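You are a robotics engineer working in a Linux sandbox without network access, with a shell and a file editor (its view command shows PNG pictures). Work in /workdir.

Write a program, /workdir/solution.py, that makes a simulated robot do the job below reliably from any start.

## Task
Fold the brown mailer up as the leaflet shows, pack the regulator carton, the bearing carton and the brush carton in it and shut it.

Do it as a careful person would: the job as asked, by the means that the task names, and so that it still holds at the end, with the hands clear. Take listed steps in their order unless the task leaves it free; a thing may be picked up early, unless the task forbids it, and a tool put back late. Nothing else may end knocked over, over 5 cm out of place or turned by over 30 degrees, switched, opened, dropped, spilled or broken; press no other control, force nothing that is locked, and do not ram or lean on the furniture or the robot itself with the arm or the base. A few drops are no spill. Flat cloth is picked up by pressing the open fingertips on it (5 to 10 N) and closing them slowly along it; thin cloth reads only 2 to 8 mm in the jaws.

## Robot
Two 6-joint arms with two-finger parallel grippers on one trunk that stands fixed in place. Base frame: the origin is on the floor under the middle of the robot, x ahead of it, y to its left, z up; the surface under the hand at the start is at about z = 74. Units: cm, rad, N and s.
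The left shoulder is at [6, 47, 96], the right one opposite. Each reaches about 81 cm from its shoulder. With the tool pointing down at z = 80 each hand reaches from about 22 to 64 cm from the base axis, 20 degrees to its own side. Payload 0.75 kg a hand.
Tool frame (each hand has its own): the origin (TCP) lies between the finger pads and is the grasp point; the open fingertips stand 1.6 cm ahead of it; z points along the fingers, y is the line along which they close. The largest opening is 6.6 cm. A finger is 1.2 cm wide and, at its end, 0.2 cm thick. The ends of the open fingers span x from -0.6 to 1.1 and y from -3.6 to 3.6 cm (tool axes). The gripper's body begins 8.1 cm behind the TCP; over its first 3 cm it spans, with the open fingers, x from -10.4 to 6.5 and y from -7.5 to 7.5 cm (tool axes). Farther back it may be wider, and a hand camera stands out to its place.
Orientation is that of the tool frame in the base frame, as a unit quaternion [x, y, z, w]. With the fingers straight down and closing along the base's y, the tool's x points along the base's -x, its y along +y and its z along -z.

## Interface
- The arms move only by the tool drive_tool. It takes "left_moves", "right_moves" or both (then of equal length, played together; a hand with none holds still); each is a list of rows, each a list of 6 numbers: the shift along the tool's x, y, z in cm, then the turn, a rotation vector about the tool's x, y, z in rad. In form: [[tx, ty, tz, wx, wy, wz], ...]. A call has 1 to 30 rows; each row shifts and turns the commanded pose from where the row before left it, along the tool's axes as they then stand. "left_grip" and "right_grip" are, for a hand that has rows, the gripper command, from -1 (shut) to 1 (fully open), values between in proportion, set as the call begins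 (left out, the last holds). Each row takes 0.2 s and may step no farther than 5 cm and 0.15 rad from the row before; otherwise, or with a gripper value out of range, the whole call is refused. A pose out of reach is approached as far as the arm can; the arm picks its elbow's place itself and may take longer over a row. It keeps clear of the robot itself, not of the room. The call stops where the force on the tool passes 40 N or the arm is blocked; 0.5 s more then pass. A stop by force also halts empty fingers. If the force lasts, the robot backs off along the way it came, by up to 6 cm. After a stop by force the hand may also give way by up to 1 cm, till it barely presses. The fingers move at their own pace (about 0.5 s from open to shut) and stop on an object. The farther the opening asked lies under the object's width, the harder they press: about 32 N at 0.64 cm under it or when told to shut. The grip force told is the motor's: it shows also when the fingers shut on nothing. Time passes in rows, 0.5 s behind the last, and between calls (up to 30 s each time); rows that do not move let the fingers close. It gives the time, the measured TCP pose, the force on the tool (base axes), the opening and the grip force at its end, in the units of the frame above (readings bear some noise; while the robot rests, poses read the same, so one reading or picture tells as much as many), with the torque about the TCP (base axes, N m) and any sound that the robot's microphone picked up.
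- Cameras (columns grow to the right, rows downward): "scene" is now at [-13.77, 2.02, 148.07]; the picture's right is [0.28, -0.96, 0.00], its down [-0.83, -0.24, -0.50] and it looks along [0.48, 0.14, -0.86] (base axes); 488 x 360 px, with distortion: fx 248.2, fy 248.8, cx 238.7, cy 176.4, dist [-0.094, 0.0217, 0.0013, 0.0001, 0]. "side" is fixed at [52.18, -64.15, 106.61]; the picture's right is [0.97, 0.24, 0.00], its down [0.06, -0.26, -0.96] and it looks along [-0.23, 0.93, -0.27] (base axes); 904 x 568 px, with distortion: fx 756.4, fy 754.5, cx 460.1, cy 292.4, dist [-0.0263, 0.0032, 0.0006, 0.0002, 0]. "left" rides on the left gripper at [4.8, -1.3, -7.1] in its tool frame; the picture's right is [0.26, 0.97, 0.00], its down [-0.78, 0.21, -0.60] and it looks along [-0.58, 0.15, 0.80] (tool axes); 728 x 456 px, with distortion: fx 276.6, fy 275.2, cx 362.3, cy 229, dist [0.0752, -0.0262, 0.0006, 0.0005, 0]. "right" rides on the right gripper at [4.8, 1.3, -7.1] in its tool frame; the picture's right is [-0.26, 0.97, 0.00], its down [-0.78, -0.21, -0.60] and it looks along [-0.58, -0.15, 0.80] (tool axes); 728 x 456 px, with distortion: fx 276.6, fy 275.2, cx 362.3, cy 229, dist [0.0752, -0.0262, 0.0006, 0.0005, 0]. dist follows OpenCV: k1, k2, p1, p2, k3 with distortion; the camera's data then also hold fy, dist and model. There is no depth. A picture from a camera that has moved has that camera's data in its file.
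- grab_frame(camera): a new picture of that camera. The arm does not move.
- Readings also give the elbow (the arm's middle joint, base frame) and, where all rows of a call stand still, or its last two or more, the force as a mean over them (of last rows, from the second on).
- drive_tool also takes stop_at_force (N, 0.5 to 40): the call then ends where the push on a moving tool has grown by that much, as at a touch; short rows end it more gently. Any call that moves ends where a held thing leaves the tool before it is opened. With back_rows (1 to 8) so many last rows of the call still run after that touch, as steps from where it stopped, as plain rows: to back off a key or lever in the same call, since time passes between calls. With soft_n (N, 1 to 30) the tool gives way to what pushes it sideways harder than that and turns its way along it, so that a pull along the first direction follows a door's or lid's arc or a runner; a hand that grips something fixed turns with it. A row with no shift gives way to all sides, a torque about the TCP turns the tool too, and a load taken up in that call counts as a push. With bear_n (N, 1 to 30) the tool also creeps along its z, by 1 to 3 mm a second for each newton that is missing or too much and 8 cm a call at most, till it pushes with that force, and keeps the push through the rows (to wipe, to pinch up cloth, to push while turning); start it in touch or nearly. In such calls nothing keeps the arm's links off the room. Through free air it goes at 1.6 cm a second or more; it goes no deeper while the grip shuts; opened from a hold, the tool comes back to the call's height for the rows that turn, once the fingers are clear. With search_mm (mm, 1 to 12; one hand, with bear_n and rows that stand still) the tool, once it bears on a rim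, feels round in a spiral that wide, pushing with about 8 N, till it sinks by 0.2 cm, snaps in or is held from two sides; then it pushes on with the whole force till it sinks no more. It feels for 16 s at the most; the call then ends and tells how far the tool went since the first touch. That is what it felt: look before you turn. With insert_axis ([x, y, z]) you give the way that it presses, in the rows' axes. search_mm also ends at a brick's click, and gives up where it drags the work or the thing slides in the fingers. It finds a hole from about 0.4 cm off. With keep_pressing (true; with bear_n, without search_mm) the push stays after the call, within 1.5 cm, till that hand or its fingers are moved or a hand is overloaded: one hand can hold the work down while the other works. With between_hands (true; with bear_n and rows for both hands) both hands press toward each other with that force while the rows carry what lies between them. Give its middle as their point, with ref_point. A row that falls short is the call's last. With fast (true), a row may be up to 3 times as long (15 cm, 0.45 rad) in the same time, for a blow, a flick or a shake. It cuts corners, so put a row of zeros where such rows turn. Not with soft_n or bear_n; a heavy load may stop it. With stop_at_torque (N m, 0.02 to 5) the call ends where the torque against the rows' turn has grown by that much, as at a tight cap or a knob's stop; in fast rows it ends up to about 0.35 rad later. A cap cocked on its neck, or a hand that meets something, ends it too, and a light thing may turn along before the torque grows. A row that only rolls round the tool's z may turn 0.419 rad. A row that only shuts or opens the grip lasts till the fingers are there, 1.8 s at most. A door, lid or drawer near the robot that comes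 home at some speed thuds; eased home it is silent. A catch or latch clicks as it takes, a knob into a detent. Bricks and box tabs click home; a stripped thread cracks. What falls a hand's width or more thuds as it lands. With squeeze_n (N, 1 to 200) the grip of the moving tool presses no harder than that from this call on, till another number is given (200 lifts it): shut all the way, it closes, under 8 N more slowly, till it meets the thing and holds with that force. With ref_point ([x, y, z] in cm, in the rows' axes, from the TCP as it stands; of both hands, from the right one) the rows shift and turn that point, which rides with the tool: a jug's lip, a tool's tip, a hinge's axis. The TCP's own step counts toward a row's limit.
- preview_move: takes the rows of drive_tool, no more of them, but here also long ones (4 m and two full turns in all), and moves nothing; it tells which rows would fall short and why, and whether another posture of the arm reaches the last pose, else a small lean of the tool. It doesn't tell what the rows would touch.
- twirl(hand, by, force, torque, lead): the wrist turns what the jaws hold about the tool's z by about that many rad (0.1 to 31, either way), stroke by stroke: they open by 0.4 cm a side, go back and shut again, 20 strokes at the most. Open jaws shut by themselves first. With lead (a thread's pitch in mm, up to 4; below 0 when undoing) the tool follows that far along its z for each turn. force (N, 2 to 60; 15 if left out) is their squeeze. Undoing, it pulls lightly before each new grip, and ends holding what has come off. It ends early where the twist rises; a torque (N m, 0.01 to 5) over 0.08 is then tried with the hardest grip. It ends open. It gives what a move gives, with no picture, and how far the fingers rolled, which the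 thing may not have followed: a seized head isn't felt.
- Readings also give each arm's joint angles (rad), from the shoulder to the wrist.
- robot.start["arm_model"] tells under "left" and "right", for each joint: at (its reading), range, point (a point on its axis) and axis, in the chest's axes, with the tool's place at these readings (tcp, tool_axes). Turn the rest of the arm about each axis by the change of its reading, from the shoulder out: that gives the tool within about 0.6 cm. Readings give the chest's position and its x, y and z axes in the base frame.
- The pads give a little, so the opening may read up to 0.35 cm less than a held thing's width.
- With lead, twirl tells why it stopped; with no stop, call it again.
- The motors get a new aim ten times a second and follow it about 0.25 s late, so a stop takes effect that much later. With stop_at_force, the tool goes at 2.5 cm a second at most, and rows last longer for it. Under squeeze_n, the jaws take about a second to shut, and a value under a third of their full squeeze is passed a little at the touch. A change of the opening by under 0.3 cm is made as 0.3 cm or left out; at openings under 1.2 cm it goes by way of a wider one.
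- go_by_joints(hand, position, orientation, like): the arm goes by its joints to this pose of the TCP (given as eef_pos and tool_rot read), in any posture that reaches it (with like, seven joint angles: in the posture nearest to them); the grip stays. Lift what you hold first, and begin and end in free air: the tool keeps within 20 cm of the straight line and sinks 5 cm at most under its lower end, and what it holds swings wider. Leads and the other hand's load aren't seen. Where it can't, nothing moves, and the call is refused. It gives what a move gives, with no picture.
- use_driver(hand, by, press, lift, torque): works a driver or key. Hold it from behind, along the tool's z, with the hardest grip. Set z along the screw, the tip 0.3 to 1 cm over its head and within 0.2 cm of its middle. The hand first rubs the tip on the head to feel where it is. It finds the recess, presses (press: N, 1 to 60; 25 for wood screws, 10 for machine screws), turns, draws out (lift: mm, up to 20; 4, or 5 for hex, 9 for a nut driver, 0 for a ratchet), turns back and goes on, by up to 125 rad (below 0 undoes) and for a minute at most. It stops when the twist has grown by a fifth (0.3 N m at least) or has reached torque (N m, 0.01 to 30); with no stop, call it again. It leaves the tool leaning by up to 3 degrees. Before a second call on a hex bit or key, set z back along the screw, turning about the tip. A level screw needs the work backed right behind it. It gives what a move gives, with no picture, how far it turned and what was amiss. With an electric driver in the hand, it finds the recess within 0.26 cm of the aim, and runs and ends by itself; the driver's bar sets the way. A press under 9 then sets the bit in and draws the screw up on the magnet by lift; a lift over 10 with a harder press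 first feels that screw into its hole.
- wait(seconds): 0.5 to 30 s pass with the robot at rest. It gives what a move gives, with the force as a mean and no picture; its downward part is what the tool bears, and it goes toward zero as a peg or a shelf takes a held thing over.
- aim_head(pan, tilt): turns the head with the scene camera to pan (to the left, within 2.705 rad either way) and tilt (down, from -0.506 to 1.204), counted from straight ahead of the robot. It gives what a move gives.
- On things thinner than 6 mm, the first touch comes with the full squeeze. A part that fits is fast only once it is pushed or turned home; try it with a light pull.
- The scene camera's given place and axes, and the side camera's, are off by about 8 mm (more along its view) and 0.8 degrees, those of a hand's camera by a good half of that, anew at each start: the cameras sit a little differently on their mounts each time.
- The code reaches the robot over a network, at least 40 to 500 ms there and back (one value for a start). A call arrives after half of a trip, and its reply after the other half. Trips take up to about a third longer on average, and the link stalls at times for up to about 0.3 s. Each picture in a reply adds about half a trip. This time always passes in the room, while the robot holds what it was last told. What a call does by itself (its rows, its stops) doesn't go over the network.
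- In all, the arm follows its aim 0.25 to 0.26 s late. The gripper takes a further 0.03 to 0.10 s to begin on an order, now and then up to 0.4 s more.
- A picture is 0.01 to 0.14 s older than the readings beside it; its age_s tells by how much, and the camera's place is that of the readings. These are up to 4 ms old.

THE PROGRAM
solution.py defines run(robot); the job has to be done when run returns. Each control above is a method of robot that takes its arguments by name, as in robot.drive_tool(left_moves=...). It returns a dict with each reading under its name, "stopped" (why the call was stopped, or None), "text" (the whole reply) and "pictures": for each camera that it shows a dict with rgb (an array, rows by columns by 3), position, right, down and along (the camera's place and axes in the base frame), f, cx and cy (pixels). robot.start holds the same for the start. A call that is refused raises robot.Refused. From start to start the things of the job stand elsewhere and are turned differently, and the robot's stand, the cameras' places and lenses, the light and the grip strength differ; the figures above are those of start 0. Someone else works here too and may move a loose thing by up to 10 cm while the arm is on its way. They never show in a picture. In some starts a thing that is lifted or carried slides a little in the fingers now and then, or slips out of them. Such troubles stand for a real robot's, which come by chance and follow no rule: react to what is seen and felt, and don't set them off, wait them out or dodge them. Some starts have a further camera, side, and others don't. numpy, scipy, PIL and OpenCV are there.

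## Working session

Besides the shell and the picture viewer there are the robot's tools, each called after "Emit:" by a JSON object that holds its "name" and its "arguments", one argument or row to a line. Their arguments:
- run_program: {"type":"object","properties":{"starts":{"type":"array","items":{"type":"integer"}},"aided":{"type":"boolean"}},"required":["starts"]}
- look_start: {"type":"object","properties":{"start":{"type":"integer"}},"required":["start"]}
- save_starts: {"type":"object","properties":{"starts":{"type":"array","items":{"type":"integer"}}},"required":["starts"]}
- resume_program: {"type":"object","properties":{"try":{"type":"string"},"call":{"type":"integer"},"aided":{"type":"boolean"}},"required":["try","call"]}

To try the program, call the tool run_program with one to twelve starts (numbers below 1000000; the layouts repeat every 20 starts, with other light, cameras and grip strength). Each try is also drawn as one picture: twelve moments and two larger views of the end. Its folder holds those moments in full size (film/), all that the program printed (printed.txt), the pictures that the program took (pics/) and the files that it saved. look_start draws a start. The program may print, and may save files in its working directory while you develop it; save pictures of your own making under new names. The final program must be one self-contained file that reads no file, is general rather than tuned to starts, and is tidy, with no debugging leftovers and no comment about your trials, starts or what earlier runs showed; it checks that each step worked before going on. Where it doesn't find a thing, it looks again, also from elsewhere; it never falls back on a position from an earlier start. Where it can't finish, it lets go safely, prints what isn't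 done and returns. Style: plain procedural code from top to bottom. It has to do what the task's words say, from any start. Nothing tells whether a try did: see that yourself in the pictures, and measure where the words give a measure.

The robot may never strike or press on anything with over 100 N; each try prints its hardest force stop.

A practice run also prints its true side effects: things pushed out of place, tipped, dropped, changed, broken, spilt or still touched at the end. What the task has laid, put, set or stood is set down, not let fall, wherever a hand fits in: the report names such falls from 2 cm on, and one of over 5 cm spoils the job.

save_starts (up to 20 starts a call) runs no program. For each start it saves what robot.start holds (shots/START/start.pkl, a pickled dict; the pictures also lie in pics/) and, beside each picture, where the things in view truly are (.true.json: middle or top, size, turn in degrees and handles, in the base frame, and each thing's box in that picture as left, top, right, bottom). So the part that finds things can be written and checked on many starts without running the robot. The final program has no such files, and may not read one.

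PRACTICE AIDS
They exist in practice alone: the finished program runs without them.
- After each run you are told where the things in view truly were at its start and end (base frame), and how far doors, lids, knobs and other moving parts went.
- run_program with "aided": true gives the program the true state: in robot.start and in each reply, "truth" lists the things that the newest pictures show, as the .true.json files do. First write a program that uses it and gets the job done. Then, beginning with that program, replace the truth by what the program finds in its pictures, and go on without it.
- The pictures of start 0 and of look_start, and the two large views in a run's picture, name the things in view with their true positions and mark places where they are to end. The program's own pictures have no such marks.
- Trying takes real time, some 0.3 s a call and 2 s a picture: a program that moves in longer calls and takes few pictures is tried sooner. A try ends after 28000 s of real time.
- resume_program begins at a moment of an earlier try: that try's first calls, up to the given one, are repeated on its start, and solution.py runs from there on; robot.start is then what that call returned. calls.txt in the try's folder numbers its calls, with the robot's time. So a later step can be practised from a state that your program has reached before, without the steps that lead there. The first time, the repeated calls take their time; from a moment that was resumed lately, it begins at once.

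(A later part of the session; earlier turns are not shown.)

View /workdir/tmp/end094.png

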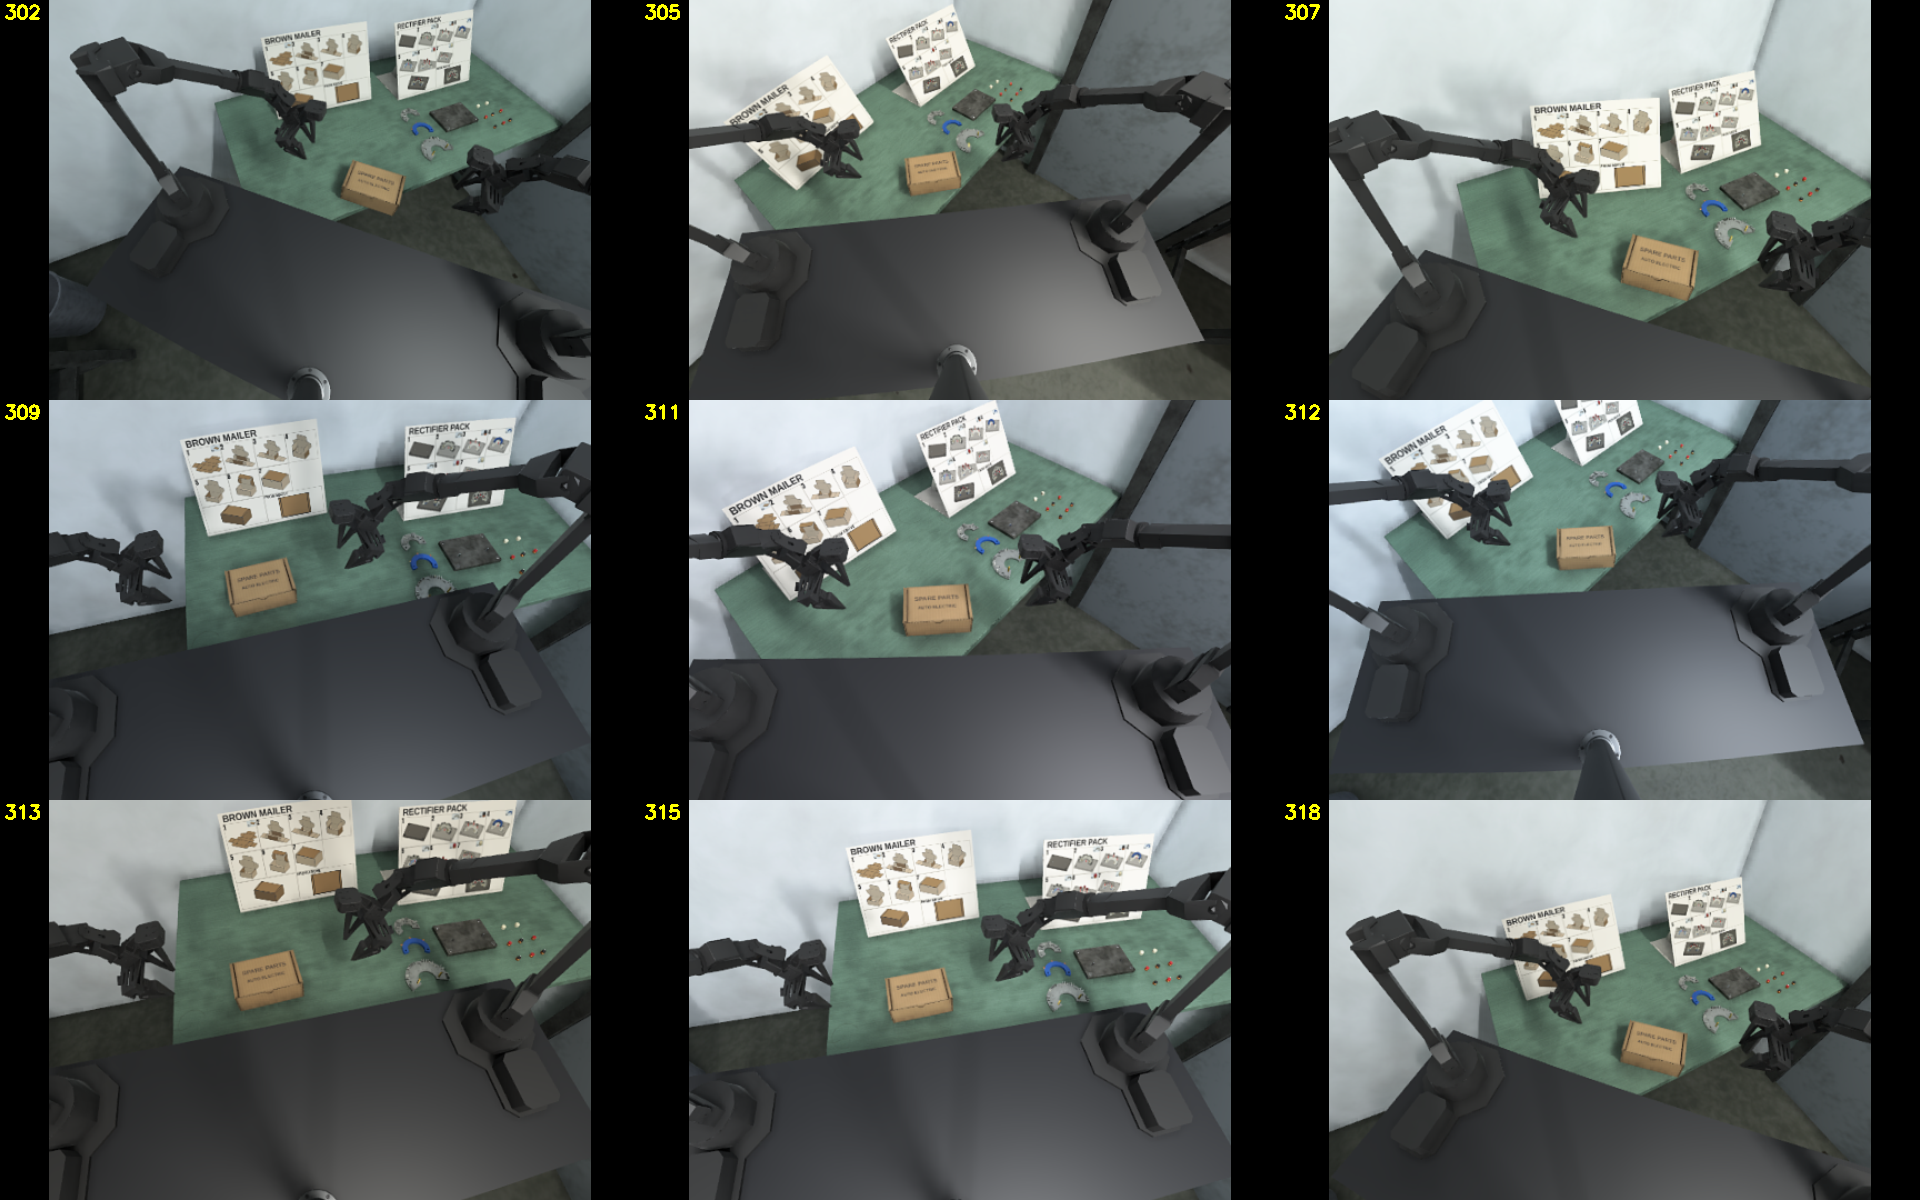

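View /workdir/runs/094_start302/film.png

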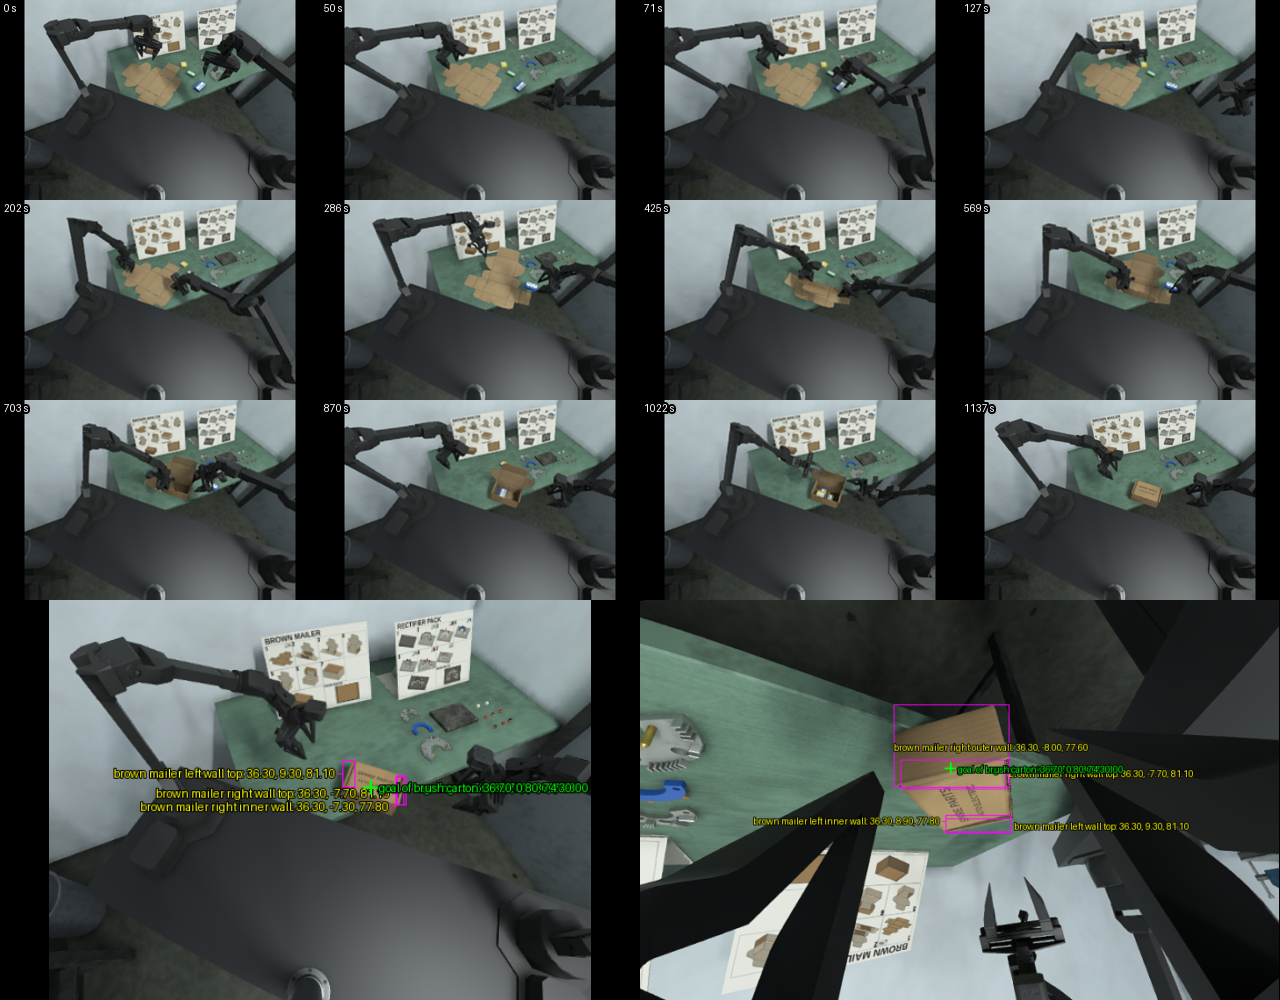

